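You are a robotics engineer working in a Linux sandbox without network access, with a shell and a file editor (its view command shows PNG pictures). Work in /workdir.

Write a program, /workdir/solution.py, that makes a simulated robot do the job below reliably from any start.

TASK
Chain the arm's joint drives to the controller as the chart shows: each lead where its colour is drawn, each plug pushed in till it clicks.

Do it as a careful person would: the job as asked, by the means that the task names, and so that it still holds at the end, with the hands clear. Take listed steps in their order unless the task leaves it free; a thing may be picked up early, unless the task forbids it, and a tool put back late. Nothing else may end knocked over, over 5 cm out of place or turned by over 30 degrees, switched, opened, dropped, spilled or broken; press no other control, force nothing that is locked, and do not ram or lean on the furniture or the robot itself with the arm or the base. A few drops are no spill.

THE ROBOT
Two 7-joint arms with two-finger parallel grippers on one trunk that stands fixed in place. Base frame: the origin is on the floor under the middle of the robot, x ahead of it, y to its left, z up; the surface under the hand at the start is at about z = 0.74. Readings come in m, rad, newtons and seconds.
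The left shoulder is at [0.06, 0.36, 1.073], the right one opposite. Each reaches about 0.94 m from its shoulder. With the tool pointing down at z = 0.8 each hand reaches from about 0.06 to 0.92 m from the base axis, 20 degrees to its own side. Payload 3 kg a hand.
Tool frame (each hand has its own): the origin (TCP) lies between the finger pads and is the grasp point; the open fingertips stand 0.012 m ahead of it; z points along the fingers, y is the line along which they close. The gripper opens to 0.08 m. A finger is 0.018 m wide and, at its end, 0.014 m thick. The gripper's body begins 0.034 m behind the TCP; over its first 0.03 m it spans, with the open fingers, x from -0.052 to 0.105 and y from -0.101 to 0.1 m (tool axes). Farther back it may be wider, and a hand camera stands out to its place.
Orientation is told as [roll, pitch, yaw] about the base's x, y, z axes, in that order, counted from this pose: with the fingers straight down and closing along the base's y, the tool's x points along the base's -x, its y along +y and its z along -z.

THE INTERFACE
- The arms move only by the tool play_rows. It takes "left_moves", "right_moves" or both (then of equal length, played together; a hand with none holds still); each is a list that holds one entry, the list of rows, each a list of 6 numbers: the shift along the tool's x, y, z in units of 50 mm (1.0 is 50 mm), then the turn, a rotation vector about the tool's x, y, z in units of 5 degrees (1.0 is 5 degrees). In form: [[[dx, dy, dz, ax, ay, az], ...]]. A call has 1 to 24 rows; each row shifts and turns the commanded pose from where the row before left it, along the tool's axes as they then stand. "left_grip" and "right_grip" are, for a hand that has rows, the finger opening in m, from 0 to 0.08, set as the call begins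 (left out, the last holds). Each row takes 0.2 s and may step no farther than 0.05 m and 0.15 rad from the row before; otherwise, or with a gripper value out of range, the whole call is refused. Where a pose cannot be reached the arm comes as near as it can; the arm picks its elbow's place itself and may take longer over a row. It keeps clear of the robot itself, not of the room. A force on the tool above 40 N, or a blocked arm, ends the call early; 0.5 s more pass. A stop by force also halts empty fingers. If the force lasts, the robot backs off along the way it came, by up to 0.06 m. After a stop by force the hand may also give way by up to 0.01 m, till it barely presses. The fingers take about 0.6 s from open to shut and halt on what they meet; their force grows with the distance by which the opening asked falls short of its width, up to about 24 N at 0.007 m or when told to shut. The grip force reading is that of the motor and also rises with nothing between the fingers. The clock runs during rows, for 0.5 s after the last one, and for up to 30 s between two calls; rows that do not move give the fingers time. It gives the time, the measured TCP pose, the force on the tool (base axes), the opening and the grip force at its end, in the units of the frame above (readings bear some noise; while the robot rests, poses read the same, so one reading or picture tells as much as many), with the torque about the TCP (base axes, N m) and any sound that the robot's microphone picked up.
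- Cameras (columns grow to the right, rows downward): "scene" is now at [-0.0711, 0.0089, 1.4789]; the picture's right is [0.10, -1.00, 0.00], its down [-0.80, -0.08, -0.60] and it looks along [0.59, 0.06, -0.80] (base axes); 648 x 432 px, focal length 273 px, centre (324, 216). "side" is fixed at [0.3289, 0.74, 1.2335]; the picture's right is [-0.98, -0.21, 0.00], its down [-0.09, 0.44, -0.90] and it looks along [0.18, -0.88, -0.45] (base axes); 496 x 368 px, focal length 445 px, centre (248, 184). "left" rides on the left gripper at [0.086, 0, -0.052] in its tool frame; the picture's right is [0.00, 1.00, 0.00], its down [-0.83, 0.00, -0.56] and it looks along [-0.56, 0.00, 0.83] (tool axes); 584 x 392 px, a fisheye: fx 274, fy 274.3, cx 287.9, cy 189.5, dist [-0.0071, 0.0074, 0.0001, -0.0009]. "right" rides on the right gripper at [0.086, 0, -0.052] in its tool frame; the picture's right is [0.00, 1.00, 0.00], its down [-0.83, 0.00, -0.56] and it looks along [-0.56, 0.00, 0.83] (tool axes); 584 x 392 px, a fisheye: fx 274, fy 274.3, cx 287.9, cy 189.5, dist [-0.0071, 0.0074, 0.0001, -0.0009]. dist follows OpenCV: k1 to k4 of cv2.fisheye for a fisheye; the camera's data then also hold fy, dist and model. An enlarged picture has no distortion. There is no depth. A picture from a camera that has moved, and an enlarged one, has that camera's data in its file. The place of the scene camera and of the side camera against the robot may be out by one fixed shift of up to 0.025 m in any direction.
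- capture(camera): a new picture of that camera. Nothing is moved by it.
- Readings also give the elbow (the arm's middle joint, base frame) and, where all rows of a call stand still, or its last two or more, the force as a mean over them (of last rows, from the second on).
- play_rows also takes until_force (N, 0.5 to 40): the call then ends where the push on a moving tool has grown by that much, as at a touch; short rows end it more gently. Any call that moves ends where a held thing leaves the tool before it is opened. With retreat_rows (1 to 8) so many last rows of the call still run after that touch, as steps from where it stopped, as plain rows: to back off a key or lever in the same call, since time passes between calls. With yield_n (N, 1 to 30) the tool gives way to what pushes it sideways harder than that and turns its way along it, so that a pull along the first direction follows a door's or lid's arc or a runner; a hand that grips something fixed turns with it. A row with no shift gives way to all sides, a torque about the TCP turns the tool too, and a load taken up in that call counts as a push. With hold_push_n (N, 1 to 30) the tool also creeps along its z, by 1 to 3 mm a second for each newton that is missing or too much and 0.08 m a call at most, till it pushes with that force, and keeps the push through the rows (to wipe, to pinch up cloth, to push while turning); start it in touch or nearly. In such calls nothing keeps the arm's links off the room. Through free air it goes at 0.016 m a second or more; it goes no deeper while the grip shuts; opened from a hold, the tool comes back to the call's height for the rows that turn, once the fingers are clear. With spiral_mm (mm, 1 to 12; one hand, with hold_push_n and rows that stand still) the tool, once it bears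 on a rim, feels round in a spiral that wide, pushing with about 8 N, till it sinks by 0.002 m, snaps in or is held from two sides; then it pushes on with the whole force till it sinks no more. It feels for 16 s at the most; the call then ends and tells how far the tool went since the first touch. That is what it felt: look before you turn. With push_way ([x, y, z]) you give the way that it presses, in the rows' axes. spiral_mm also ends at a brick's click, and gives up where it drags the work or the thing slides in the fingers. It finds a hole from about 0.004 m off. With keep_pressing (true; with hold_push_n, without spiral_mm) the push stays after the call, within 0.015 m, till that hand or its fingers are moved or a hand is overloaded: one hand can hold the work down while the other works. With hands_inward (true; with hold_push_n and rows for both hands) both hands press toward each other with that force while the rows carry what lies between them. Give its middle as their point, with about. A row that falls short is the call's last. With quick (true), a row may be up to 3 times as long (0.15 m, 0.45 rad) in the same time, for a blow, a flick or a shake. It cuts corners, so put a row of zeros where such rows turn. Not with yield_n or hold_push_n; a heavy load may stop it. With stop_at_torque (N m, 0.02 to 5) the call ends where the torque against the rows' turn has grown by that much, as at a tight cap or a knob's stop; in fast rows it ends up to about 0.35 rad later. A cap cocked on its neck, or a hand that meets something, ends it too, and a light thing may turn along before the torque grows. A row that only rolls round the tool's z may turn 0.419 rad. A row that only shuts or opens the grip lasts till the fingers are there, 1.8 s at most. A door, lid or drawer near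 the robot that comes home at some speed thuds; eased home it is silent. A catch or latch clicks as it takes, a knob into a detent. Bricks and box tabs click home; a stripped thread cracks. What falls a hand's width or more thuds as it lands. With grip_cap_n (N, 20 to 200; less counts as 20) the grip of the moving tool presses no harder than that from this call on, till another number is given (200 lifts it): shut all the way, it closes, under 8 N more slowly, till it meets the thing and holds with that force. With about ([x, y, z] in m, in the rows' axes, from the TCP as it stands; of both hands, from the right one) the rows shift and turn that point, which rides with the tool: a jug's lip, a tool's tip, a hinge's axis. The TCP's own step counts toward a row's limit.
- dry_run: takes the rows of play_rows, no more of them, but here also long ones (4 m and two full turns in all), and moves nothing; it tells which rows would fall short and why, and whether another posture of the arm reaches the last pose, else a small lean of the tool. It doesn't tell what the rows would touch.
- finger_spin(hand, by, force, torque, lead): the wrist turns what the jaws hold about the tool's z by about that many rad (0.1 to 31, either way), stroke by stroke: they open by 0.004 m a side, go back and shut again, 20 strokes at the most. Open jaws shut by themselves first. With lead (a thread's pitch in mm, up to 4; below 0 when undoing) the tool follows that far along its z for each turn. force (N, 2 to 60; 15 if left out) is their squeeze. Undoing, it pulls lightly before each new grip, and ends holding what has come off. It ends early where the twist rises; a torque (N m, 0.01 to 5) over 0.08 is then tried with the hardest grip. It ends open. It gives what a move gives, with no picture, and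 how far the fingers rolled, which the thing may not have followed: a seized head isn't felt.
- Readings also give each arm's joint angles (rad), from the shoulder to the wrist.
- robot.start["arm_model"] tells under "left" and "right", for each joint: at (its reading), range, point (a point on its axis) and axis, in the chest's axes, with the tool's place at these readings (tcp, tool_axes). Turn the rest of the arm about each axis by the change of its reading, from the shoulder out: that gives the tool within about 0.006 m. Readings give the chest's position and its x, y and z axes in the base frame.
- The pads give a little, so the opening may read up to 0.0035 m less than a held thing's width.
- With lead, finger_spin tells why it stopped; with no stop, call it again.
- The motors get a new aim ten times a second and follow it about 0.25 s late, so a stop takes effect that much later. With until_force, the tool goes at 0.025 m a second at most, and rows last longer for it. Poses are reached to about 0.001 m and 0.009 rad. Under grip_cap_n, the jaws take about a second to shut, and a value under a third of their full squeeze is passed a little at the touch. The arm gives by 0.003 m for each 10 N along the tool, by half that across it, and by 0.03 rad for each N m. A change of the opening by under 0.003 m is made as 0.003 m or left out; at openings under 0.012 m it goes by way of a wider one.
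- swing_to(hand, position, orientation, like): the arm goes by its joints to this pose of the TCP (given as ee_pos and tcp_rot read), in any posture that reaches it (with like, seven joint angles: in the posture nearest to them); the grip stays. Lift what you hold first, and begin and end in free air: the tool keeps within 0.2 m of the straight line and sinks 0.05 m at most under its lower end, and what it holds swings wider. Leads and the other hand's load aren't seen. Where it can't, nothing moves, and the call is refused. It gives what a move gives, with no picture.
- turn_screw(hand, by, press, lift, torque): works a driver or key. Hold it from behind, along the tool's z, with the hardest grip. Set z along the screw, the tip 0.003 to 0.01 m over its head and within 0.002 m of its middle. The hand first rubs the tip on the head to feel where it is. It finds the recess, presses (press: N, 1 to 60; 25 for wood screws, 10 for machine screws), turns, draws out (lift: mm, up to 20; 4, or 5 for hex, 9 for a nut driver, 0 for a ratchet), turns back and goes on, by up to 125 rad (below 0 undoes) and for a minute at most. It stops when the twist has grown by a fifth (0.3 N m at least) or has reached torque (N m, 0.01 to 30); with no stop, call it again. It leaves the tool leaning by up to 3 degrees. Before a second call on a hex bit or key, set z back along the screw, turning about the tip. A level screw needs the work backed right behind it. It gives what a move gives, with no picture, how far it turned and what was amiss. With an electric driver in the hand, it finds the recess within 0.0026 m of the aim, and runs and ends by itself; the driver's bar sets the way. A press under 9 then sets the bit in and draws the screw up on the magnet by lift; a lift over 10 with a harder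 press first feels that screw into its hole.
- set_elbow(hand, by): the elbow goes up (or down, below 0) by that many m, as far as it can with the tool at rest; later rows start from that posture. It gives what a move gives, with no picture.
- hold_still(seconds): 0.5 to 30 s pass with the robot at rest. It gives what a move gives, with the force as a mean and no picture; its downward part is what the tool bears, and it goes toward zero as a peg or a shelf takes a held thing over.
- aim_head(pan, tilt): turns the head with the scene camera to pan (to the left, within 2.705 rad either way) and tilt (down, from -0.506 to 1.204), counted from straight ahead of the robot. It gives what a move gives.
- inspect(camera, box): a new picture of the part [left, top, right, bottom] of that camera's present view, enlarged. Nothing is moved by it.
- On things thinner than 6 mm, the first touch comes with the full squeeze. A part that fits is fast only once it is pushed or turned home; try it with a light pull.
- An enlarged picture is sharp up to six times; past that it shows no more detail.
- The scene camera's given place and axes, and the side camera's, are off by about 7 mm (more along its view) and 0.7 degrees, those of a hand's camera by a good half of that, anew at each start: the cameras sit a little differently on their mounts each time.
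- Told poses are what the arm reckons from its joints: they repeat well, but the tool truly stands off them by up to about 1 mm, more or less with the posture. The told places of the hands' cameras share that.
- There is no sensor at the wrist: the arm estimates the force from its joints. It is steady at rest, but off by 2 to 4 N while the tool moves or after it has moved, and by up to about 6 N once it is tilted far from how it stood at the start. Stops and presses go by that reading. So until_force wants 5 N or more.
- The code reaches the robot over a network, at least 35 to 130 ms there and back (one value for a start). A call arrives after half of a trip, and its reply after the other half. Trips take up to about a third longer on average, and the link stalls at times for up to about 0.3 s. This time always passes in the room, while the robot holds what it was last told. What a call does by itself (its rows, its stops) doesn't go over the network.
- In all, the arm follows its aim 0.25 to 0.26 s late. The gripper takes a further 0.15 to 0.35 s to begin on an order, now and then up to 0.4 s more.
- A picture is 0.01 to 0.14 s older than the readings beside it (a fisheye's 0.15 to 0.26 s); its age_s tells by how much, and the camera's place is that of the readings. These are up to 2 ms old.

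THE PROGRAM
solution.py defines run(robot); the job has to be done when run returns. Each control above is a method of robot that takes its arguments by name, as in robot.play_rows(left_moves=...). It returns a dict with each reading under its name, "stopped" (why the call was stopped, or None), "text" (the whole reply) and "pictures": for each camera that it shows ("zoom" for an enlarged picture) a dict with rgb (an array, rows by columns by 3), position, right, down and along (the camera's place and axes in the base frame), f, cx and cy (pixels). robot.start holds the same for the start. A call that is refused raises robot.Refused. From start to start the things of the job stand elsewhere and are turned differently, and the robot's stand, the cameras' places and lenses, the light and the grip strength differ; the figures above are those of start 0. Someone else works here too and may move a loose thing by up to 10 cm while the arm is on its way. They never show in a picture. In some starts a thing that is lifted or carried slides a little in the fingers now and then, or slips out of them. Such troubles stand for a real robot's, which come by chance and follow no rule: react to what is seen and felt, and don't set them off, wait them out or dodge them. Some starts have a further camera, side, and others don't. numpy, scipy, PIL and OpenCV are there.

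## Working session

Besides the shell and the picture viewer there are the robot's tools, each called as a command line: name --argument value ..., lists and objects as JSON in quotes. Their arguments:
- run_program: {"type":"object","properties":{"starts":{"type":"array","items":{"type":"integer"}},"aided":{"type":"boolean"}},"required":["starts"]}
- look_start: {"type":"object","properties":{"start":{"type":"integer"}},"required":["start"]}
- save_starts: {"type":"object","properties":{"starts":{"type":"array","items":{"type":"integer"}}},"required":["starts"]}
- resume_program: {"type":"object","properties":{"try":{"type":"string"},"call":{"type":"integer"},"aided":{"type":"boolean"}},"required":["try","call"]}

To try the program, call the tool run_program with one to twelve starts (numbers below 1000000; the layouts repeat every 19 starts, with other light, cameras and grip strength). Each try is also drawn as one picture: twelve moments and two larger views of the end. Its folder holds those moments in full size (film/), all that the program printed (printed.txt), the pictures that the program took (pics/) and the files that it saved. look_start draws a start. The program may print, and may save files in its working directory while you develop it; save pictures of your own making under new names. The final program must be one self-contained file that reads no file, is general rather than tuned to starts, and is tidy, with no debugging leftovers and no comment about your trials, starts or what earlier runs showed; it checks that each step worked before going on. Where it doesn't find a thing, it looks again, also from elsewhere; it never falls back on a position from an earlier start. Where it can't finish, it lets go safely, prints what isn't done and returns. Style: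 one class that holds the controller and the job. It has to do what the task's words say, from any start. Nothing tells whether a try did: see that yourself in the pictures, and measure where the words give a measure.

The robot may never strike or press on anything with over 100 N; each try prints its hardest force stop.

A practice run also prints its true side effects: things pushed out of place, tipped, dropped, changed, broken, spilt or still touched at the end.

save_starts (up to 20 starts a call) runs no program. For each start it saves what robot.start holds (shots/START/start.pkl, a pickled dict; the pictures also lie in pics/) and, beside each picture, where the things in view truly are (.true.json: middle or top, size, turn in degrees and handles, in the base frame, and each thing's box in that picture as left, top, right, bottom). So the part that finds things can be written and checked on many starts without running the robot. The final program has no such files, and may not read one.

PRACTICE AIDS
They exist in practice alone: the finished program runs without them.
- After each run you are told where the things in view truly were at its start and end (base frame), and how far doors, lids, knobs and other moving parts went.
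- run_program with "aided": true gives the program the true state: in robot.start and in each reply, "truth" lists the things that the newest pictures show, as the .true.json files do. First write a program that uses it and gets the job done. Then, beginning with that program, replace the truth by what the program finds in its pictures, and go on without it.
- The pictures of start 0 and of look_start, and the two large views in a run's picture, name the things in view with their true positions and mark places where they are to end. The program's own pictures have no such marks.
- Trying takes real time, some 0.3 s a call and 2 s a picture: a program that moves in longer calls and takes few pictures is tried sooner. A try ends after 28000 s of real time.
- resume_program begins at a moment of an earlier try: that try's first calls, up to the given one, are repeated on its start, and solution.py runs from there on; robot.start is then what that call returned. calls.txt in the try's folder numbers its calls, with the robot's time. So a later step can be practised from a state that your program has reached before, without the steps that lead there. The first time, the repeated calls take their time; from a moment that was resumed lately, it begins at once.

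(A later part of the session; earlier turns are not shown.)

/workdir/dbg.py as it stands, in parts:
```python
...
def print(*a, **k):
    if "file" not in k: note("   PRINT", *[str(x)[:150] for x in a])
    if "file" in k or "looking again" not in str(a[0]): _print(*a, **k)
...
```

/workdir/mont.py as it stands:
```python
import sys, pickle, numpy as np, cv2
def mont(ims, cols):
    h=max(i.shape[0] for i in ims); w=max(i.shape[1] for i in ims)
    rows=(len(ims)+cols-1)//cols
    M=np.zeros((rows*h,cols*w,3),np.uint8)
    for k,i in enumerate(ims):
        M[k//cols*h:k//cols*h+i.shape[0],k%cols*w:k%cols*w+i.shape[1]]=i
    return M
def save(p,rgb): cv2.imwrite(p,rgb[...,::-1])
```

run_program --starts '[400007,411028,422049,433070,444091,455112,466133,477154,488175,499196,510217,521238]'

```text
start 400007: the program ran to its end; ended at 649 s after 392 calls; force stops 0; side effects: none; picture: runs/042_start400007/film.png
truly, at the start (base frame, m): network lead middle [0.438, -0.098, 0.743]; network plug middle [0.541, -0.075, 0.747], turned -101.0 degrees; network plug middle [0.524, -0.158, 0.747], turned -101.0 degrees; network lead middle [0.373, 0.232, 0.743]; network plug middle [0.478, 0.22, 0.747], turned -120.0 degrees; network plug middle [0.436, 0.147, 0.747], turned -120.0 degrees; network lead middle [0.397, -0.277, 0.743]; network plug middle [0.497, -0.242, 0.747], turned -95.0 degrees; network plug middle [0.49, -0.326, 0.747], turned -95.0 degrees; network lead middle [0.457, 0.094, 0.743]; network plug middle [0.551, 0.153, 0.747], turned -91.0 degrees; network plug middle [0.55, 0.069, 0.747], turned -90.0 degrees; wiring chart middle [0.848, 0.098, 0.873], turned -86.0 degrees
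truly, at the end (base frame, m): network lead middle [0.501, 0.188, 0.761]; network plug middle [0.596, 0.238, 0.774], turned -90.0 degrees; network plug middle [0.596, 0.137, 0.774], turned -90.0 degrees; network lead middle [0.501, 0.043, 0.762]; network plug middle [0.596, 0.093, 0.775], turned -90.0 degrees; network plug middle [0.596, -0.008, 0.774], turned -90.0 degrees; network lead middle [0.501, -0.103, 0.761]; network plug middle [0.596, -0.052, 0.774], turned -90.0 degrees; network plug middle [0.596, -0.153, 0.774], turned -90.0 degrees; network lead middle [0.503, -0.263, 0.762]; network plug middle [0.596, -0.197, 0.774], turned -90.0 degrees; network plug middle [0.596, -0.298, 0.774], turned -90.0 degrees
All leads are plugged in.

start 411028: the program ran to its end; ended at 712 s after 442 calls; force stops 0; side effects: none; picture: runs/042_start411028/film.png
truly, at the start (base frame, m): network lead middle [0.465, -0.089, 0.743]; network plug middle [0.514, 0.004, 0.747], turned -51.0 degrees; network plug middle [0.567, -0.062, 0.747], turned -51.0 degrees; network lead middle [0.389, 0.17, 0.743]; network plug middle [0.44, 0.262, 0.747], turned -53.0 degrees; network plug middle [0.491, 0.195, 0.747], turned -53.0 degrees; network lead middle [0.45, -0.249, 0.743]; network plug middle [0.523, -0.173, 0.747], turned -68.0 degrees; network plug middle [0.556, -0.25, 0.747], turned -67.0 degrees; network lead middle [0.495, 0.215, 0.743]; network plug middle [0.599, 0.198, 0.747], turned -123.0 degrees; network plug middle [0.553, 0.127, 0.747], turned -123.0 degrees
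truly, at the end (base frame, m): network lead middle [0.551, 0.237, 0.762]; network plug middle [0.646, 0.288, 0.774], turned -89.0 degrees; network plug middle [0.646, 0.187, 0.774], turned -89.0 degrees; network lead middle [0.551, 0.092, 0.76]; network plug middle [0.646, 0.143, 0.774], turned -90.0 degrees; network plug middle [0.646, 0.042, 0.774], turned -90.0 degrees; network lead middle [0.551, -0.052, 0.761]; network plug middle [0.646, -0.002, 0.774], turned -90.0 degrees; network plug middle [0.646, -0.103, 0.775], turned -90.0 degrees; network lead middle [0.551, -0.198, 0.761]; network plug middle [0.646, -0.147, 0.774], turned -88.0 degrees; network plug middle [0.646, -0.248, 0.774], turned -90.0 degrees
green lead: it slipped from the fingers; looking again
All leads are plugged in.

start 422049: the program ran to its end; ended at 652 s after 395 calls; force stops 0; side effects: none; picture: runs/042_start422049/film.png
truly, at the start (base frame, m): network lead middle [0.539, -0.009, 0.743]; network plug middle [0.643, -0.026, 0.747], turned -123.0 degrees; network plug middle [0.597, -0.097, 0.747], turned -123.0 degrees; network lead middle [0.49, 0.29, 0.743]; network plug middle [0.595, 0.279, 0.747], turned -119.0 degrees; network plug middle [0.554, 0.206, 0.747], turned -119.0 degrees; network lead middle [0.422, -0.065, 0.743]; network plug middle [0.528, -0.068, 0.747], turned -115.0 degrees; network plug middle [0.492, -0.144, 0.747], turned -115.0 degrees; network lead middle [0.541, 0.132, 0.743]; network plug middle [0.645, 0.121, 0.747], turned -120.0 degrees; network plug middle [0.604, 0.047, 0.747], turned -120.0 degrees
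truly, at the end (base frame, m): network lead middle [0.602, 0.238, 0.759]; network plug middle [0.696, 0.288, 0.774], turned -90.0 degrees; network plug middle [0.696, 0.187, 0.774], turned -90.0 degrees; network lead middle [0.601, 0.092, 0.76]; network plug middle [0.696, 0.143, 0.774], turned -90.0 degrees; network plug middle [0.696, 0.042, 0.774], turned -90.0 degrees; network lead middle [0.602, -0.052, 0.76]; network plug middle [0.696, -0.002, 0.774], turned -90.0 degrees; network plug middle [0.696, -0.103, 0.774], turned -90.0 degrees; network lead middle [0.602, -0.197, 0.76]; network plug middle [0.696, -0.147, 0.774], turned -90.0 degrees; network plug middle [0.696, -0.248, 0.774], turned -90.0 degrees
All leads are plugged in.

start 433070: the program ran to its end; ended at 731 s after 448 calls; force stops 0; side effects: none; picture: runs/042_start433070/film.png
truly, at the start (base frame, m): network lead middle [0.287, 0.016, 0.743]; network plug middle [0.387, 0.05, 0.747], turned -95.0 degrees; network plug middle [0.379, -0.034, 0.747], turned -95.0 degrees; network lead middle [0.367, 0.325, 0.743]; network plug middle [0.467, 0.358, 0.747], turned -95.0 degrees; network plug middle [0.46, 0.275, 0.747], turned -95.0 degrees; network lead middle [0.328, -0.162, 0.743]; network plug middle [0.419, -0.109, 0.747], turned -83.0 degrees; network plug middle [0.429, -0.192, 0.747], turned -83.0 degrees; network lead middle [0.367, 0.137, 0.743]; network plug middle [0.462, 0.182, 0.747], turned -88.0 degrees; network plug middle [0.465, 0.098, 0.747], turned -88.0 degrees; wiring chart middle [0.725, 0.089, 0.873], turned -93.0 degrees
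truly, at the end (base frame, m): network lead middle [0.401, 0.338, 0.761]; network plug middle [0.496, 0.388, 0.774], turned -91.0 degrees; network plug middle [0.496, 0.287, 0.774], turned -90.0 degrees; network lead middle [0.401, 0.193, 0.761]; network plug middle [0.496, 0.243, 0.774], turned -90.0 degrees; network plug middle [0.496, 0.142, 0.774], turned -90.0 degrees; network lead middle [0.401, 0.048, 0.76]; network plug middle [0.496, 0.098, 0.774], turned -90.0 degrees; network plug middle [0.496, -0.003, 0.774], turned -90.0 degrees; network lead middle [0.401, -0.098, 0.763]; network plug middle [0.496, -0.047, 0.774], turned -90.0 degrees; network plug middle [0.496, -0.148, 0.775], turned -90.0 degrees
All leads are plugged in.

start 444091: the program ran to its end; ended at 710 s after 423 calls; force stops 0; side effects: none; picture: runs/042_start444091/film.png
truly, at the start (base frame, m): network lead middle [0.515, -0.149, 0.743]; network plug middle [0.609, -0.102, 0.747], turned -87.0 degrees; network plug middle [0.613, -0.186, 0.747], turned -87.0 degrees; network lead middle [0.388, 0.09, 0.743]; network plug middle [0.488, 0.123, 0.747], turned -95.0 degrees; network plug middle [0.48, 0.039, 0.747], turned -95.0 degrees; network lead middle [0.437, -0.312, 0.743]; network plug middle [0.494, -0.223, 0.747], turned -56.0 degrees; network plug middle [0.54, -0.293, 0.747], turned -56.0 degrees; network lead middle [0.402, -0.054, 0.743]; network plug middle [0.497, -0.01, 0.747], turned -89.0 degrees; network plug middle [0.499, -0.094, 0.747], turned -88.0 degrees
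truly, at the end (base frame, m): network lead middle [0.552, 0.187, 0.759]; network plug middle [0.646, 0.238, 0.774], turned -90.0 degrees; network plug middle [0.646, 0.137, 0.774], turned -90.0 degrees; network lead middle [0.551, 0.042, 0.759]; network plug middle [0.646, 0.093, 0.774], turned -89.0 degrees; network plug middle [0.646, -0.008, 0.774], turned -90.0 degrees; network lead middle [0.552, -0.102, 0.76]; network plug middle [0.646, -0.052, 0.774], turned -90.0 degrees; network plug middle [0.646, -0.153, 0.774], turned -90.0 degrees; network lead middle [0.552, -0.248, 0.76]; network plug middle [0.646, -0.197, 0.774], turned -89.0 degrees; network plug middle [0.646, -0.298, 0.774], turned -90.0 degrees
All leads are plugged in.

start 455112: the program ran to its end; ended at 660 s after 399 calls; force stops 0; side effects: none; picture: runs/042_start455112/film.png
truly, at the start (base frame, m): network lead middle [0.5, -0.128, 0.743]; network plug middle [0.573, -0.052, 0.747], turned -67.0 degrees; network plug middle [0.606, -0.129, 0.747], turned -67.0 degrees; network lead middle [0.51, 0.212, 0.743]; network plug middle [0.614, 0.23, 0.747], turned -104.0 degrees; network plug middle [0.594, 0.148, 0.747], turned -104.0 degrees; network lead middle [0.426, -0.302, 0.743]; network plug middle [0.506, -0.234, 0.747], turned -73.0 degrees; network plug middle [0.53, -0.314, 0.747], turned -73.0 degrees; network lead middle [0.497, 0.04, 0.743]; network plug middle [0.592, 0.085, 0.747], turned -88.0 degrees; network plug middle [0.594, 0.001, 0.747], turned -88.0 degrees
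truly, at the end (base frame, m): network lead middle [0.551, 0.188, 0.761]; network plug middle [0.646, 0.238, 0.774], turned -90.0 degrees; network plug middle [0.646, 0.137, 0.774], turned -90.0 degrees; network lead middle [0.551, 0.043, 0.761]; network plug middle [0.645, 0.093, 0.775], turned -90.0 degrees; network plug middle [0.646, -0.008, 0.774], turned -90.0 degrees; network lead middle [0.552, -0.102, 0.76]; network plug middle [0.646, -0.052, 0.774], turned -90.0 degrees; network plug middle [0.646, -0.153, 0.774], turned -90.0 degrees; network lead middle [0.552, -0.247, 0.759]; network plug middle [0.646, -0.197, 0.774], turned -90.0 degrees; network plug middle [0.646, -0.298, 0.774], turned -90.0 degrees
All leads are plugged in.

start 466133: the program ran to its end; ended at 649 s after 393 calls; force stops 0; side effects: none; picture: runs/042_start466133/film.png
truly, at the start (base frame, m): network lead middle [0.488, -0.158, 0.743]; network plug middle [0.573, -0.097, 0.747], turned -78.0 degrees; network plug middle [0.59, -0.179, 0.747], turned -78.0 degrees; network lead middle [0.541, 0.203, 0.743]; network plug middle [0.62, 0.272, 0.747], turned -73.0 degrees; network plug middle [0.645, 0.192, 0.747], turned -73.0 degrees; network lead middle [0.503, -0.303, 0.743]; network plug middle [0.599, -0.259, 0.747], turned -89.0 degrees; network plug middle [0.6, -0.343, 0.747], turned -89.0 degrees; network lead middle [0.54, 0.038, 0.743]; network plug middle [0.633, 0.088, 0.747], turned -85.0 degrees; network plug middle [0.64, 0.005, 0.747], turned -85.0 degrees
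truly, at the end (base frame, m): network lead middle [0.602, 0.188, 0.76]; network plug middle [0.696, 0.238, 0.774], turned -90.0 degrees; network plug middle [0.696, 0.137, 0.774], turned -90.0 degrees; network lead middle [0.602, 0.043, 0.759]; network plug middle [0.696, 0.093, 0.774], turned -90.0 degrees; network plug middle [0.696, -0.008, 0.774], turned -90.0 degrees; network lead middle [0.602, -0.102, 0.759]; network plug middle [0.696, -0.052, 0.774], turned -91.0 degrees; network plug middle [0.696, -0.153, 0.774], turned -90.0 degrees; network lead middle [0.602, -0.247, 0.761]; network plug middle [0.696, -0.197, 0.774], turned -90.0 degrees; network plug middle [0.696, -0.298, 0.774], turned -90.0 degrees
All leads are plugged in.

start 477154: the program ran to its end; ended at 713 s after 425 calls; force stops 0; side effects: none; picture: runs/042_start477154/film.png
truly, at the start (base frame, m): network lead middle [0.316, -0.072, 0.743]; network plug middle [0.421, -0.078, 0.747], turned -117.0 degrees; network plug middle [0.383, -0.153, 0.747], turned -117.0 degrees; network lead middle [0.309, 0.253, 0.743]; network plug middle [0.408, 0.289, 0.747], turned -94.0 degrees; network plug middle [0.403, 0.205, 0.747], turned -94.0 degrees; network lead middle [0.352, -0.344, 0.743]; network plug middle [0.42, -0.263, 0.747], turned -64.0 degrees; network plug middle [0.457, -0.338, 0.747], turned -64.0 degrees; network lead middle [0.305, 0.107, 0.743]; network plug middle [0.409, 0.098, 0.747], turned -118.0 degrees; network plug middle [0.369, 0.024, 0.747], turned -118.0 degrees; wiring chart middle [0.753, 0.037, 0.873], turned -79.0 degrees
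truly, at the end (base frame, m): network lead middle [0.401, 0.188, 0.761]; network plug middle [0.496, 0.238, 0.774], turned -90.0 degrees; network plug middle [0.496, 0.137, 0.774], turned -91.0 degrees; network lead middle [0.401, 0.043, 0.761]; network plug middle [0.496, 0.093, 0.774], turned -90.0 degrees; network plug middle [0.496, -0.008, 0.774], turned -90.0 degrees; network lead middle [0.401, -0.102, 0.761]; network plug middle [0.496, -0.052, 0.774], turned -89.0 degrees; network plug middle [0.496, -0.152, 0.775], turned -92.0 degrees; network lead middle [0.401, -0.248, 0.762]; network plug middle [0.496, -0.197, 0.775], turned -90.0 degrees; network plug middle [0.496, -0.298, 0.774], turned -90.0 degrees
All leads are plugged in.

start 488175: the program ran to its end; ended at 726 s after 422 calls; force stops 0; side effects: none; picture: runs/042_start488175/film.png
truly, at the start (base frame, m): network lead middle [0.4, -0.153, 0.744]; network plug middle [0.507, -0.114, 0.747], turned -105.0 degrees; network plug middle [0.484, -0.195, 0.747], turned -106.0 degrees; network lead middle [0.306, 0.141, 0.744]; network plug middle [0.407, 0.171, 0.747], turned -97.0 degrees; network plug middle [0.397, 0.088, 0.748], turned -96.0 degrees; network lead middle [0.265, -0.206, 0.743]; network plug middle [0.36, -0.16, 0.748], turned -88.0 degrees; network plug middle [0.363, -0.243, 0.747], turned -87.0 degrees; network lead middle [0.385, 0.06, 0.743]; network plug middle [0.488, 0.08, 0.747], turned -102.0 degrees; network plug middle [0.47, -0.002, 0.747], turned -102.0 degrees; wiring chart middle [0.756, -0.102, 0.873], turned -93.0 degrees
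truly, at the end (base frame, m): network lead middle [0.455, 0.117, 0.76]; network plug middle [0.546, 0.188, 0.774], turned -90.0 degrees; network plug middle [0.546, 0.087, 0.774], turned -90.0 degrees; network lead middle [0.452, -0.007, 0.759]; network plug middle [0.546, 0.043, 0.774], turned -90.0 degrees; network plug middle [0.546, -0.058, 0.774], turned -90.0 degrees; network lead middle [0.451, -0.154, 0.76]; network plug middle [0.546, -0.102, 0.774], turned -90.0 degrees; network plug middle [0.546, -0.203, 0.774], turned -90.0 degrees; network lead middle [0.452, -0.297, 0.761]; network plug middle [0.546, -0.247, 0.774], turned -90.0 degrees; network plug middle [0.546, -0.348, 0.774], turned -90.0 degrees
All leads are plugged in.

start 499196: the program ran to its end; ended at 743 s after 446 calls; force stops 0; side effects: none; picture: runs/042_start499196/film.png
truly, at the start (base frame, m): network lead middle [0.459, -0.121, 0.743]; network plug middle [0.557, -0.084, 0.747], turned -92.0 degrees; network plug middle [0.553, -0.168, 0.747], turned -93.0 degrees; network lead middle [0.354, 0.021, 0.743]; network plug middle [0.452, 0.061, 0.748], turned -91.0 degrees; network plug middle [0.45, -0.023, 0.747], turned -91.0 degrees; network lead middle [0.383, -0.176, 0.745]; network plug middle [0.485, -0.151, 0.748], turned -101.0 degrees; network plug middle [0.47, -0.234, 0.747], turned -99.0 degrees; network lead middle [0.463, 0.066, 0.743]; network plug middle [0.552, 0.122, 0.747], turned -81.0 degrees; network plug middle [0.565, 0.039, 0.747], turned -81.0 degrees
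truly, at the end (base frame, m): network lead middle [0.501, 0.139, 0.759]; network plug middle [0.595, 0.189, 0.774], turned -91.0 degrees; network plug middle [0.596, 0.087, 0.773], turned -90.0 degrees; network lead middle [0.501, -0.008, 0.76]; network plug middle [0.596, 0.043, 0.774], turned -89.0 degrees; network plug middle [0.596, -0.058, 0.774], turned -90.0 degrees; network lead middle [0.501, -0.152, 0.761]; network plug middle [0.596, -0.102, 0.774], turned -90.0 degrees; network plug middle [0.596, -0.203, 0.774], turned -90.0 degrees; network lead middle [0.502, -0.297, 0.76]; network plug middle [0.596, -0.247, 0.774], turned -90.0 degrees; network plug middle [0.596, -0.348, 0.774], turned -90.0 degrees
All leads are plugged in.

start 510217: the program ran to its end; ended at 629 s after 388 calls; force stops 0; side effects: none; picture: runs/042_start510217/film.png
truly, at the start (base frame, m): network lead middle [0.471, -0.059, 0.743]; network plug middle [0.564, -0.012, 0.747], turned -87.0 degrees; network plug middle [0.569, -0.095, 0.747], turned -87.0 degrees; network lead middle [0.429, 0.168, 0.743]; network plug middle [0.533, 0.182, 0.747], turned -106.0 degrees; network plug middle [0.51, 0.101, 0.747], turned -106.0 degrees; network lead middle [0.53, -0.238, 0.743]; network plug middle [0.596, -0.156, 0.747], turned -62.0 degrees; network plug middle [0.635, -0.23, 0.747], turned -62.0 degrees; network lead middle [0.534, 0.102, 0.743]; network plug middle [0.638, 0.117, 0.747], turned -105.0 degrees; network plug middle [0.616, 0.036, 0.747], turned -105.0 degrees
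truly, at the end (base frame, m): network lead middle [0.601, 0.238, 0.762]; network plug middle [0.696, 0.288, 0.774], turned -90.0 degrees; network plug middle [0.696, 0.187, 0.774], turned -90.0 degrees; network lead middle [0.602, 0.093, 0.759]; network plug middle [0.696, 0.143, 0.774], turned -90.0 degrees; network plug middle [0.696, 0.042, 0.774], turned -90.0 degrees; network lead middle [0.601, -0.052, 0.761]; network plug middle [0.696, -0.002, 0.774], turned -90.0 degrees; network plug middle [0.695, -0.103, 0.774], turned -90.0 degrees; network lead middle [0.602, -0.197, 0.761]; network plug middle [0.696, -0.147, 0.774], turned -90.0 degrees; network plug middle [0.696, -0.248, 0.774], turned -90.0 degrees
All leads are plugged in.

start 521238: the program ran to its end; ended at 633 s after 395 calls; force stops 0; side effects: none; picture: runs/042_start521238/film.png
truly, at the start (base frame, m): network lead middle [0.513, -0.091, 0.743]; network plug middle [0.609, -0.048, 0.747], turned -89.0 degrees; network plug middle [0.61, -0.132, 0.747], turned -89.0 degrees; network lead middle [0.506, 0.29, 0.743]; network plug middle [0.593, 0.35, 0.747], turned -79.0 degrees; network plug middle [0.609, 0.267, 0.747], turned -79.0 degrees; network lead middle [0.48, -0.293, 0.743]; network plug middle [0.533, -0.202, 0.747], turned -54.0 degrees; network plug middle [0.583, -0.27, 0.747], turned -54.0 degrees; network lead middle [0.499, 0.115, 0.743]; network plug middle [0.603, 0.132, 0.747], turned -104.0 degrees; network plug middle [0.583, 0.05, 0.747], turned -104.0 degrees; wiring chart middle [0.931, 0.132, 0.873], turned -91.0 degrees
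truly, at the end (base frame, m): network lead middle [0.551, 0.238, 0.761]; network plug middle [0.646, 0.288, 0.774], turned -90.0 degrees; network plug middle [0.646, 0.187, 0.774], turned -90.0 degrees; network lead middle [0.551, 0.093, 0.761]; network plug middle [0.646, 0.143, 0.774], turned -90.0 degrees; network plug middle [0.646, 0.042, 0.775], turned -90.0 degrees; network lead middle [0.551, -0.053, 0.76]; network plug middle [0.646, -0.002, 0.774], turned -90.0 degrees; network plug middle [0.646, -0.103, 0.774], turned -90.0 degrees; network lead middle [0.551, -0.197, 0.762]; network plug middle [0.646, -0.147, 0.774], turned -90.0 degrees; network plug middle [0.646, -0.248, 0.775], turned -90.0 degrees
All leads are plugged in.
```

```bash
cd /workdir && cat > ends.py <<'EOF'
import glob,sys,cv2,numpy as np
from mont import mont
ims=[]
for d in sorted(glob.glob('runs/%s_*'%sys.argv[1])):
    im=cv2.imread(sorted(glob.glob(d+'/film/*.png'))[-1]); h,w=im.shape[:2]
    hsv=cv2.cvtColor(im,cv2.COLOR_BGR2HSV); m=(hsv[...,0]>7)&(hsv[...,0]<17)&(hsv[...,1]>150)&(hsv[...,2]>110)
    m[:h//4]=0; m[:,:w//5]=0; m[:,-w//5:]=0; y,x=np.median(np.argwhere(m),0).astype(int)
    c=cv2.resize(im[max(0,y-80):y+70,x-115:x+105],None,fx=1.75,fy=1.75,interpolation=cv2.INTER_CUBIC)
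    cv2.putText(c,d.split('start')[1],(3,16),0,0.55,(255,0,255),2); ims.append(c)
cv2.imwrite('view/ends.png',mont(ims,4))
EOF
python ends.py 042; python -c "
print([(n, n%19) for n in (600031, 611032+20, 622074, 633095, 644116, 655137)])
out=[]
for i,k in enumerate((11,12,13,14,15,16,17,18,0,18,3,8)):
    n=600000+i*30011; out.append(n+(k-n)%19)
print(out,[n%19 for n in out])"
```

```text
[(600031, 11), (611052, 12), (622074, 14), (633095, 15), (644116, 16), (655137, 17)]
[600012, 630014, 660035, 690037, 720058, 750060, 780081, 810083, 840104, 870104, 900128, 930134] [11, 12, 13, 14, 15, 16, 17, 18, 0, 18, 3, 8]
```

View /workdir/view/ends.png

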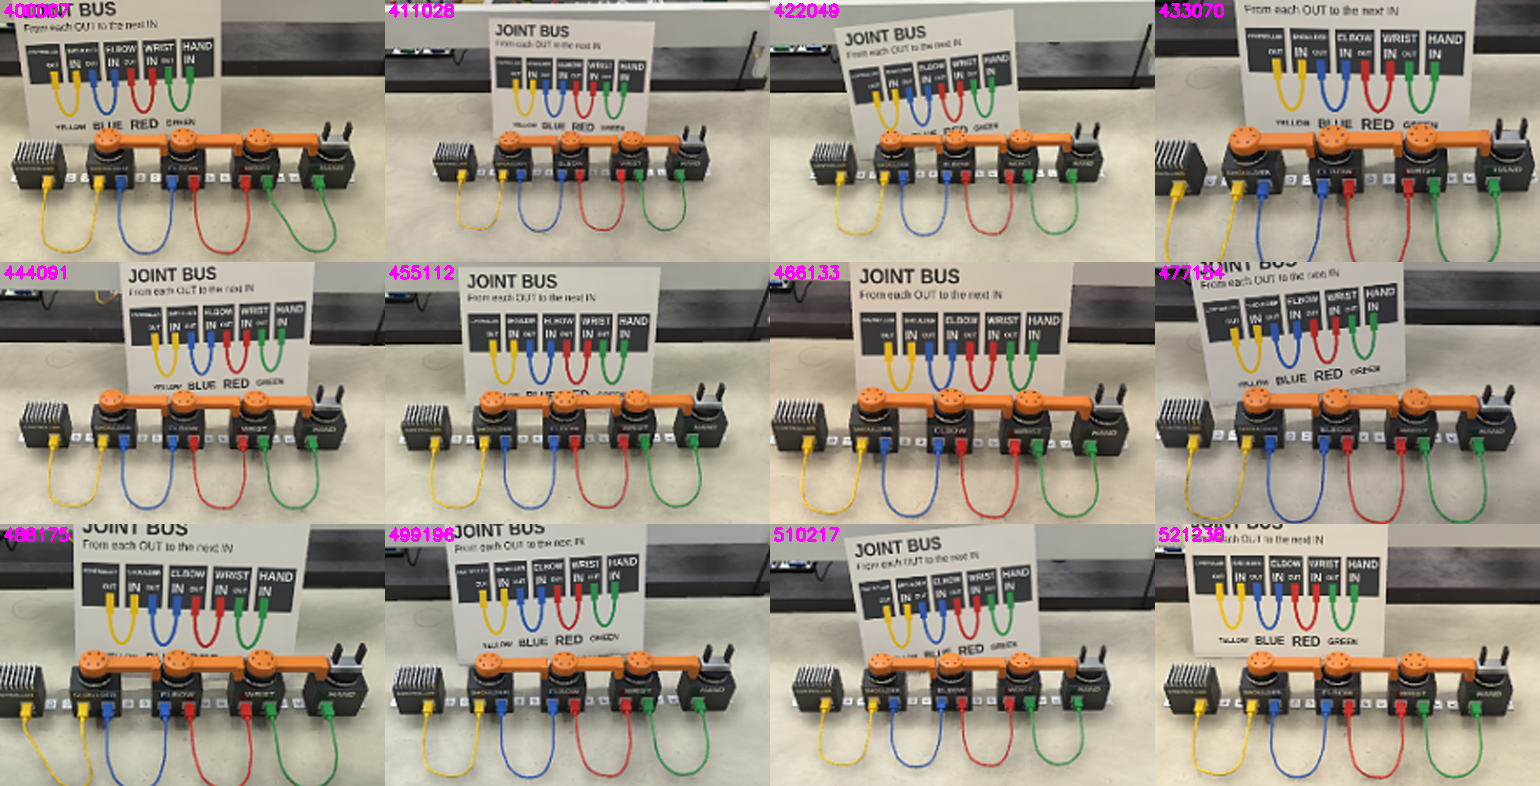

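run_program --starts '[600012,630014,660035,690037,720058,750060,780081,810083,840104,870104,900128,930134]'

```text
start 600012: the program ran to its end; ended at 672 s after 390 calls; force stops 0; side effects: none; picture: runs/043_start600012/film.png
truly, at the start (base frame, m): network lead middle [0.513, -0.091, 0.743]; network plug middle [0.609, -0.048, 0.747], turned -89.0 degrees; network plug middle [0.61, -0.132, 0.747], turned -89.0 degrees; network lead middle [0.506, 0.29, 0.743]; network plug middle [0.593, 0.35, 0.747], turned -79.0 degrees; network plug middle [0.609, 0.267, 0.747], turned -79.0 degrees; network lead middle [0.48, -0.293, 0.743]; network plug middle [0.533, -0.202, 0.747], turned -54.0 degrees; network plug middle [0.583, -0.27, 0.747], turned -54.0 degrees; network lead middle [0.499, 0.115, 0.743]; network plug middle [0.603, 0.132, 0.747], turned -104.0 degrees; network plug middle [0.583, 0.05, 0.747], turned -104.0 degrees; wiring chart middle [0.931, 0.132, 0.873], turned -91.0 degrees
truly, at the end (base frame, m): network lead middle [0.552, 0.237, 0.76]; network plug middle [0.646, 0.288, 0.774], turned -90.0 degrees; network plug middle [0.646, 0.187, 0.774], turned -90.0 degrees; network lead middle [0.551, 0.092, 0.76]; network plug middle [0.646, 0.143, 0.774], turned -90.0 degrees; network plug middle [0.646, 0.042, 0.775], turned -89.0 degrees; network lead middle [0.552, -0.053, 0.759]; network plug middle [0.646, -0.002, 0.774], turned -90.0 degrees; network plug middle [0.646, -0.103, 0.774], turned -90.0 degrees; network lead middle [0.552, -0.197, 0.759]; network plug middle [0.646, -0.147, 0.774], turned -90.0 degrees; network plug middle [0.646, -0.248, 0.774], turned -90.0 degrees
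All leads are plugged in.

start 630014: the program ran to its end; ended at 722 s after 422 calls; force stops 0; side effects: none; picture: runs/043_start630014/film.png
truly, at the start (base frame, m): network lead middle [0.463, -0.03, 0.743]; network plug middle [0.566, -0.048, 0.747], turned -123.0 degrees; network plug middle [0.52, -0.118, 0.747], turned -123.0 degrees; network lead middle [0.426, 0.159, 0.745]; network plug middle [0.488, 0.244, 0.747], turned -59.0 degrees; network plug middle [0.53, 0.172, 0.748], turned -60.0 degrees; network lead middle [0.433, -0.292, 0.743]; network plug middle [0.51, -0.22, 0.747], turned -71.0 degrees; network plug middle [0.537, -0.3, 0.747], turned -71.0 degrees; network lead middle [0.47, 0.089, 0.743]; network plug middle [0.571, 0.117, 0.747], turned -96.0 degrees; network plug middle [0.56, 0.034, 0.747], turned -98.0 degrees
truly, at the end (base frame, m): network lead middle [0.552, 0.188, 0.759]; network plug middle [0.646, 0.238, 0.774], turned -90.0 degrees; network plug middle [0.646, 0.137, 0.774], turned -90.0 degrees; network lead middle [0.551, 0.043, 0.76]; network plug middle [0.646, 0.093, 0.774], turned -90.0 degrees; network plug middle [0.646, -0.007, 0.774], turned -91.0 degrees; network lead middle [0.552, -0.102, 0.759]; network plug middle [0.646, -0.052, 0.774], turned -90.0 degrees; network plug middle [0.646, -0.153, 0.774], turned -90.0 degrees; network lead middle [0.552, -0.246, 0.762]; network plug middle [0.646, -0.196, 0.775], turned -91.0 degrees; network plug middle [0.646, -0.298, 0.774], turned -90.0 degrees
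All leads are plugged in.

start 660035: the program ran to its end; ended at 638 s after 393 calls; force stops 0; side effects: none; picture: runs/043_start660035/film.png
truly, at the start (base frame, m): network lead middle [0.455, 0.057, 0.745]; network plug middle [0.553, 0.094, 0.747], turned -93.0 degrees; network plug middle [0.549, 0.01, 0.747], turned -93.0 degrees; network lead middle [0.466, 0.267, 0.743]; network plug middle [0.551, 0.33, 0.747], turned -77.0 degrees; network plug middle [0.57, 0.248, 0.747], turned -77.0 degrees; network lead middle [0.423, -0.215, 0.743]; network plug middle [0.522, -0.18, 0.747], turned -94.0 degrees; network plug middle [0.516, -0.264, 0.747], turned -94.0 degrees; network lead middle [0.477, 0.082, 0.743]; network plug middle [0.562, 0.138, 0.747], turned -84.0 degrees; network plug middle [0.583, 0.054, 0.747], turned -82.0 degrees
truly, at the end (base frame, m): network lead middle [0.552, 0.239, 0.759]; network plug middle [0.646, 0.288, 0.774], turned -90.0 degrees; network plug middle [0.646, 0.187, 0.774], turned -90.0 degrees; network lead middle [0.551, 0.092, 0.761]; network plug middle [0.646, 0.143, 0.774], turned -89.0 degrees; network plug middle [0.646, 0.042, 0.774], turned -90.0 degrees; network lead middle [0.551, -0.053, 0.76]; network plug middle [0.646, -0.002, 0.774], turned -90.0 degrees; network plug middle [0.646, -0.103, 0.774], turned -90.0 degrees; network lead middle [0.552, -0.197, 0.76]; network plug middle [0.646, -0.147, 0.774], turned -90.0 degrees; network plug middle [0.646, -0.248, 0.774], turned -90.0 degrees
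All leads are plugged in.

start 690037: the program ran to its end; ended at 774 s after 464 calls; force stops 0; side effects: none; picture: runs/043_start690037/film.png
truly, at the start (base frame, m): network lead middle [0.419, 0.021, 0.743]; network plug middle [0.516, 0.063, 0.747], turned -90.0 degrees; network plug middle [0.515, -0.021, 0.747], turned -90.0 degrees; network lead middle [0.262, 0.306, 0.743]; network plug middle [0.352, 0.362, 0.747], turned -81.0 degrees; network plug middle [0.364, 0.279, 0.747], turned -81.0 degrees; network lead middle [0.339, -0.165, 0.743]; network plug middle [0.414, -0.092, 0.747], turned -70.0 degrees; network plug middle [0.444, -0.171, 0.747], turned -70.0 degrees; network lead middle [0.397, 0.237, 0.743]; network plug middle [0.488, 0.299, 0.747], turned -86.0 degrees; network plug middle [0.494, 0.215, 0.747], turned -86.0 degrees; wiring chart middle [0.76, 0.222, 0.873], turned -90.0 degrees
truly, at the end (base frame, m): network lead middle [0.451, 0.338, 0.761]; network plug middle [0.546, 0.388, 0.774], turned -90.0 degrees; network plug middle [0.546, 0.287, 0.774], turned -90.0 degrees; network lead middle [0.451, 0.193, 0.761]; network plug middle [0.546, 0.243, 0.774], turned -90.0 degrees; network plug middle [0.546, 0.142, 0.774], turned -90.0 degrees; network lead middle [0.451, 0.048, 0.761]; network plug middle [0.546, 0.098, 0.774], turned -90.0 degrees; network plug middle [0.546, -0.003, 0.775], turned -90.0 degrees; network lead middle [0.452, -0.109, 0.762]; network plug middle [0.546, -0.047, 0.774], turned -90.0 degrees; network plug middle [0.546, -0.148, 0.775], turned -90.0 degrees
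All leads are plugged in.

start 720058: the program ran to its end; ended at 718 s after 422 calls; force stops 0; side effects: none; picture: runs/043_start720058/film.png
truly, at the start (base frame, m): network lead middle [0.403, -0.145, 0.743]; network plug middle [0.491, -0.088, 0.747], turned -81.0 degrees; network plug middle [0.505, -0.17, 0.747], turned -81.0 degrees; network lead middle [0.34, 0.176, 0.745]; network plug middle [0.436, 0.225, 0.747], turned -85.0 degrees; network plug middle [0.438, 0.136, 0.748], turned -89.0 degrees; network lead middle [0.38, -0.311, 0.743]; network plug middle [0.464, -0.247, 0.747], turned -77.0 degrees; network plug middle [0.483, -0.329, 0.747], turned -77.0 degrees; network lead middle [0.381, 0.086, 0.743]; network plug middle [0.485, 0.079, 0.747], turned -118.0 degrees; network plug middle [0.447, 0.003, 0.747], turned -118.0 degrees; wiring chart middle [0.754, 0.021, 0.873], turned -85.0 degrees
truly, at the end (base frame, m): network lead middle [0.451, 0.187, 0.761]; network plug middle [0.545, 0.238, 0.774], turned -89.0 degrees; network plug middle [0.546, 0.137, 0.774], turned -90.0 degrees; network lead middle [0.451, 0.043, 0.76]; network plug middle [0.546, 0.093, 0.774], turned -90.0 degrees; network plug middle [0.546, -0.008, 0.774], turned -90.0 degrees; network lead middle [0.452, -0.103, 0.76]; network plug middle [0.546, -0.052, 0.774], turned -90.0 degrees; network plug middle [0.546, -0.153, 0.774], turned -90.0 degrees; network lead middle [0.451, -0.247, 0.762]; network plug middle [0.545, -0.196, 0.774], turned -90.0 degrees; network plug middle [0.546, -0.298, 0.775], turned -90.0 degrees
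All leads are plugged in.

start 750060: the program ran to its end; ended at 664 s after 392 calls; force stops 0; side effects: none; picture: runs/043_start750060/film.png
truly, at the start (base frame, m): network lead middle [0.395, -0.09, 0.743]; network plug middle [0.455, -0.004, 0.747], turned -59.0 degrees; network plug middle [0.499, -0.075, 0.747], turned -59.0 degrees; network lead middle [0.355, 0.241, 0.743]; network plug middle [0.455, 0.275, 0.747], turned -95.0 degrees; network plug middle [0.447, 0.191, 0.747], turned -95.0 degrees; network lead middle [0.399, -0.263, 0.743]; network plug middle [0.463, -0.179, 0.747], turned -61.0 degrees; network plug middle [0.503, -0.253, 0.747], turned -61.0 degrees; network lead middle [0.405, 0.081, 0.743]; network plug middle [0.489, 0.144, 0.747], turned -76.0 degrees; network plug middle [0.509, 0.063, 0.747], turned -76.0 degrees; wiring chart middle [0.757, 0.137, 0.873], turned -94.0 degrees
truly, at the end (base frame, m): network lead middle [0.451, 0.239, 0.762]; network plug middle [0.546, 0.288, 0.775], turned -90.0 degrees; network plug middle [0.546, 0.188, 0.774], turned -91.0 degrees; network lead middle [0.451, 0.093, 0.762]; network plug middle [0.546, 0.143, 0.774], turned -90.0 degrees; network plug middle [0.546, 0.043, 0.775], turned -91.0 degrees; network lead middle [0.451, -0.052, 0.761]; network plug middle [0.546, -0.002, 0.774], turned -90.0 degrees; network plug middle [0.546, -0.103, 0.775], turned -90.0 degrees; network lead middle [0.452, -0.197, 0.762]; network plug middle [0.546, -0.147, 0.774], turned -90.0 degrees; network plug middle [0.546, -0.248, 0.774], turned -90.0 degrees
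All leads are plugged in.

start 780081: the program ran to its end; ended at 648 s after 409 calls; force stops 0; side effects: none; picture: runs/043_start780081/film.png
truly, at the start (base frame, m): network lead middle [0.416, -0.064, 0.743]; network plug middle [0.519, -0.047, 0.747], turned -104.0 degrees; network plug middle [0.499, -0.129, 0.747], turned -104.0 degrees; network lead middle [0.408, 0.203, 0.743]; network plug middle [0.466, 0.291, 0.747], turned -57.0 degrees; network plug middle [0.512, 0.22, 0.747], turned -57.0 degrees; network lead middle [0.447, -0.179, 0.743]; network plug middle [0.553, -0.179, 0.747], turned -113.0 degrees; network plug middle [0.519, -0.256, 0.747], turned -113.0 degrees; network lead middle [0.384, 0.094, 0.743]; network plug middle [0.487, 0.114, 0.747], turned -102.0 degrees; network plug middle [0.47, 0.032, 0.747], turned -102.0 degrees; wiring chart middle [0.856, 0.004, 0.873], turned -93.0 degrees
truly, at the end (base frame, m): network lead middle [0.501, 0.238, 0.76]; network plug middle [0.596, 0.288, 0.774], turned -90.0 degrees; network plug middle [0.596, 0.187, 0.774], turned -90.0 degrees; network lead middle [0.501, 0.093, 0.76]; network plug middle [0.596, 0.144, 0.774], turned -91.0 degrees; network plug middle [0.596, 0.042, 0.774], turned -90.0 degrees; network lead middle [0.501, -0.052, 0.76]; network plug middle [0.596, -0.002, 0.774], turned -90.0 degrees; network plug middle [0.596, -0.103, 0.774], turned -90.0 degrees; network lead middle [0.502, -0.196, 0.761]; network plug middle [0.596, -0.146, 0.774], turned -90.0 degrees; network plug middle [0.596, -0.248, 0.774], turned -90.0 degrees
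blue lead: it slipped from the fingers; looking again
All leads are plugged in.

start 810083: the program ran to its end; ended at 718 s after 440 calls; force stops 0; side effects: none; picture: runs/043_start810083/film.png
truly, at the start (base frame, m): network lead middle [0.531, -0.025, 0.743]; network plug middle [0.636, -0.018, 0.747], turned -110.0 degrees; network plug middle [0.607, -0.097, 0.747], turned -110.0 degrees; network lead middle [0.489, 0.218, 0.745]; network plug middle [0.589, 0.267, 0.747], turned -85.0 degrees; network plug middle [0.579, 0.191, 0.748], turned -77.0 degrees; network lead middle [0.528, -0.204, 0.743]; network plug middle [0.62, -0.153, 0.747], turned -85.0 degrees; network plug middle [0.628, -0.237, 0.747], turned -85.0 degrees; network lead middle [0.488, 0.128, 0.745]; network plug middle [0.59, 0.126, 0.748], turned -115.0 degrees; network plug middle [0.562, 0.052, 0.747], turned -113.0 degrees
truly, at the end (base frame, m): network lead middle [0.602, 0.238, 0.759]; network plug middle [0.696, 0.288, 0.774], turned -90.0 degrees; network plug middle [0.696, 0.187, 0.774], turned -90.0 degrees; network lead middle [0.602, 0.092, 0.76]; network plug middle [0.696, 0.143, 0.774], turned -90.0 degrees; network plug middle [0.696, 0.042, 0.774], turned -90.0 degrees; network lead middle [0.601, -0.052, 0.761]; network plug middle [0.696, -0.002, 0.774], turned -90.0 degrees; network plug middle [0.696, -0.102, 0.775], turned -90.0 degrees; network lead middle [0.602, -0.197, 0.76]; network plug middle [0.696, -0.147, 0.774], turned -90.0 degrees; network plug middle [0.696, -0.248, 0.774], turned -90.0 degrees
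All leads are plugged in.

start 840104: the program ran to its end; ended at 746 s after 454 calls; force stops 0; side effects: none; picture: runs/043_start840104/film.png
truly, at the start (base frame, m): network lead middle [0.438, -0.098, 0.743]; network plug middle [0.541, -0.075, 0.747], turned -101.0 degrees; network plug middle [0.524, -0.158, 0.747], turned -101.0 degrees; network lead middle [0.373, 0.232, 0.743]; network plug middle [0.478, 0.22, 0.747], turned -120.0 degrees; network plug middle [0.436, 0.147, 0.747], turned -120.0 degrees; network lead middle [0.397, -0.277, 0.743]; network plug middle [0.497, -0.242, 0.747], turned -95.0 degrees; network plug middle [0.49, -0.326, 0.747], turned -95.0 degrees; network lead middle [0.457, 0.094, 0.743]; network plug middle [0.551, 0.153, 0.747], turned -91.0 degrees; network plug middle [0.55, 0.069, 0.747], turned -90.0 degrees; wiring chart middle [0.848, 0.098, 0.873], turned -86.0 degrees
truly, at the end (base frame, m): network lead middle [0.502, 0.188, 0.76]; network plug middle [0.596, 0.238, 0.774], turned -90.0 degrees; network plug middle [0.596, 0.137, 0.774], turned -90.0 degrees; network lead middle [0.501, 0.043, 0.76]; network plug middle [0.596, 0.093, 0.774], turned -90.0 degrees; network plug middle [0.596, -0.008, 0.774], turned -90.0 degrees; network lead middle [0.502, -0.102, 0.759]; network plug middle [0.596, -0.052, 0.774], turned -90.0 degrees; network plug middle [0.596, -0.153, 0.774], turned -90.0 degrees; network lead middle [0.503, -0.262, 0.762]; network plug middle [0.596, -0.197, 0.775], turned -90.0 degrees; network plug middle [0.595, -0.297, 0.774], turned -91.0 degrees
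All leads are plugged in.

start 870104: the program ran to its end; ended at 801 s after 471 calls; force stops 0; side effects: none; picture: runs/043_start870104/film.png
truly, at the start (base frame, m): network lead middle [0.531, -0.025, 0.743]; network plug middle [0.636, -0.018, 0.747], turned -110.0 degrees; network plug middle [0.607, -0.097, 0.747], turned -110.0 degrees; network lead middle [0.489, 0.218, 0.745]; network plug middle [0.589, 0.267, 0.747], turned -85.0 degrees; network plug middle [0.579, 0.191, 0.748], turned -77.0 degrees; network lead middle [0.528, -0.204, 0.743]; network plug middle [0.62, -0.153, 0.747], turned -85.0 degrees; network plug middle [0.628, -0.237, 0.747], turned -85.0 degrees; network lead middle [0.488, 0.128, 0.745]; network plug middle [0.59, 0.126, 0.748], turned -115.0 degrees; network plug middle [0.562, 0.052, 0.747], turned -113.0 degrees; wiring chart middle [0.935, 0.052, 0.873], turned -99.0 degrees
truly, at the end (base frame, m): network lead middle [0.601, 0.238, 0.762]; network plug middle [0.696, 0.288, 0.775], turned -90.0 degrees; network plug middle [0.696, 0.187, 0.774], turned -90.0 degrees; network lead middle [0.601, 0.091, 0.761]; network plug middle [0.696, 0.143, 0.774], turned -90.0 degrees; network plug middle [0.696, 0.042, 0.774], turned -90.0 degrees; network lead middle [0.601, -0.052, 0.76]; network plug middle [0.696, -0.002, 0.774], turned -90.0 degrees; network plug middle [0.696, -0.103, 0.774], turned -90.0 degrees; network lead middle [0.602, -0.197, 0.76]; network plug middle [0.696, -0.147, 0.774], turned -90.0 degrees; network plug middle [0.696, -0.248, 0.774], turned -90.0 degrees
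All leads are plugged in.

start 900128: the program ran to its end; ended at 733 s after 454 calls; force stops 0; side effects: none; picture: runs/043_start900128/film.png
truly, at the start (base frame, m): network lead middle [0.287, 0.016, 0.743]; network plug middle [0.387, 0.05, 0.747], turned -95.0 degrees; network plug middle [0.379, -0.034, 0.747], turned -95.0 degrees; network lead middle [0.367, 0.325, 0.743]; network plug middle [0.467, 0.358, 0.747], turned -95.0 degrees; network plug middle [0.46, 0.275, 0.747], turned -95.0 degrees; network lead middle [0.328, -0.162, 0.743]; network plug middle [0.419, -0.109, 0.747], turned -83.0 degrees; network plug middle [0.429, -0.192, 0.747], turned -83.0 degrees; network lead middle [0.367, 0.137, 0.743]; network plug middle [0.462, 0.182, 0.747], turned -88.0 degrees; network plug middle [0.465, 0.098, 0.747], turned -88.0 degrees; wiring chart middle [0.725, 0.089, 0.873], turned -93.0 degrees
truly, at the end (base frame, m): network lead middle [0.402, 0.338, 0.76]; network plug middle [0.496, 0.388, 0.774], turned -90.0 degrees; network plug middle [0.496, 0.287, 0.774], turned -90.0 degrees; network lead middle [0.401, 0.193, 0.76]; network plug middle [0.496, 0.243, 0.774], turned -90.0 degrees; network plug middle [0.496, 0.142, 0.774], turned -90.0 degrees; network lead middle [0.401, 0.047, 0.761]; network plug middle [0.496, 0.098, 0.774], turned -90.0 degrees; network plug middle [0.496, -0.003, 0.774], turned -90.0 degrees; network lead middle [0.402, -0.098, 0.76]; network plug middle [0.496, -0.047, 0.774], turned -89.0 degrees; network plug middle [0.496, -0.148, 0.774], turned -89.0 degrees
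All leads are plugged in.

start 930134: the program ran to its end; ended at 719 s after 426 calls; force stops 0; side effects: none; picture: runs/043_start930134/film.png
truly, at the start (base frame, m): network lead middle [0.4, -0.153, 0.744]; network plug middle [0.507, -0.114, 0.747], turned -105.0 degrees; network plug middle [0.484, -0.195, 0.747], turned -106.0 degrees; network lead middle [0.306, 0.141, 0.744]; network plug middle [0.407, 0.171, 0.747], turned -97.0 degrees; network plug middle [0.397, 0.088, 0.748], turned -96.0 degrees; network lead middle [0.265, -0.206, 0.743]; network plug middle [0.36, -0.16, 0.748], turned -88.0 degrees; network plug middle [0.363, -0.243, 0.747], turned -87.0 degrees; network lead middle [0.385, 0.06, 0.743]; network plug middle [0.488, 0.08, 0.747], turned -102.0 degrees; network plug middle [0.47, -0.002, 0.747], turned -102.0 degrees
truly, at the end (base frame, m): network lead middle [0.455, 0.117, 0.762]; network plug middle [0.546, 0.188, 0.775], turned -90.0 degrees; network plug middle [0.546, 0.087, 0.774], turned -90.0 degrees; network lead middle [0.451, -0.008, 0.76]; network plug middle [0.546, 0.043, 0.774], turned -90.0 degrees; network plug middle [0.546, -0.058, 0.774], turned -89.0 degrees; network lead middle [0.451, -0.154, 0.761]; network plug middle [0.546, -0.102, 0.774], turned -90.0 degrees; network plug middle [0.546, -0.203, 0.774], turned -90.0 degrees; network lead middle [0.452, -0.298, 0.761]; network plug middle [0.546, -0.247, 0.774], turned -90.0 degrees; network plug middle [0.546, -0.348, 0.774], turned -90.0 degrees
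All leads are plugged in.
```

```bash
cd /workdir && cmp core.py solution.py && echo same && python ends.py 043 && ls -la view/ends.png && wc -l solution.py
```

```text
same
-rw-r--r-- 1 agent agent 1813601 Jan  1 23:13 view/ends.png
1276 solution.py
```

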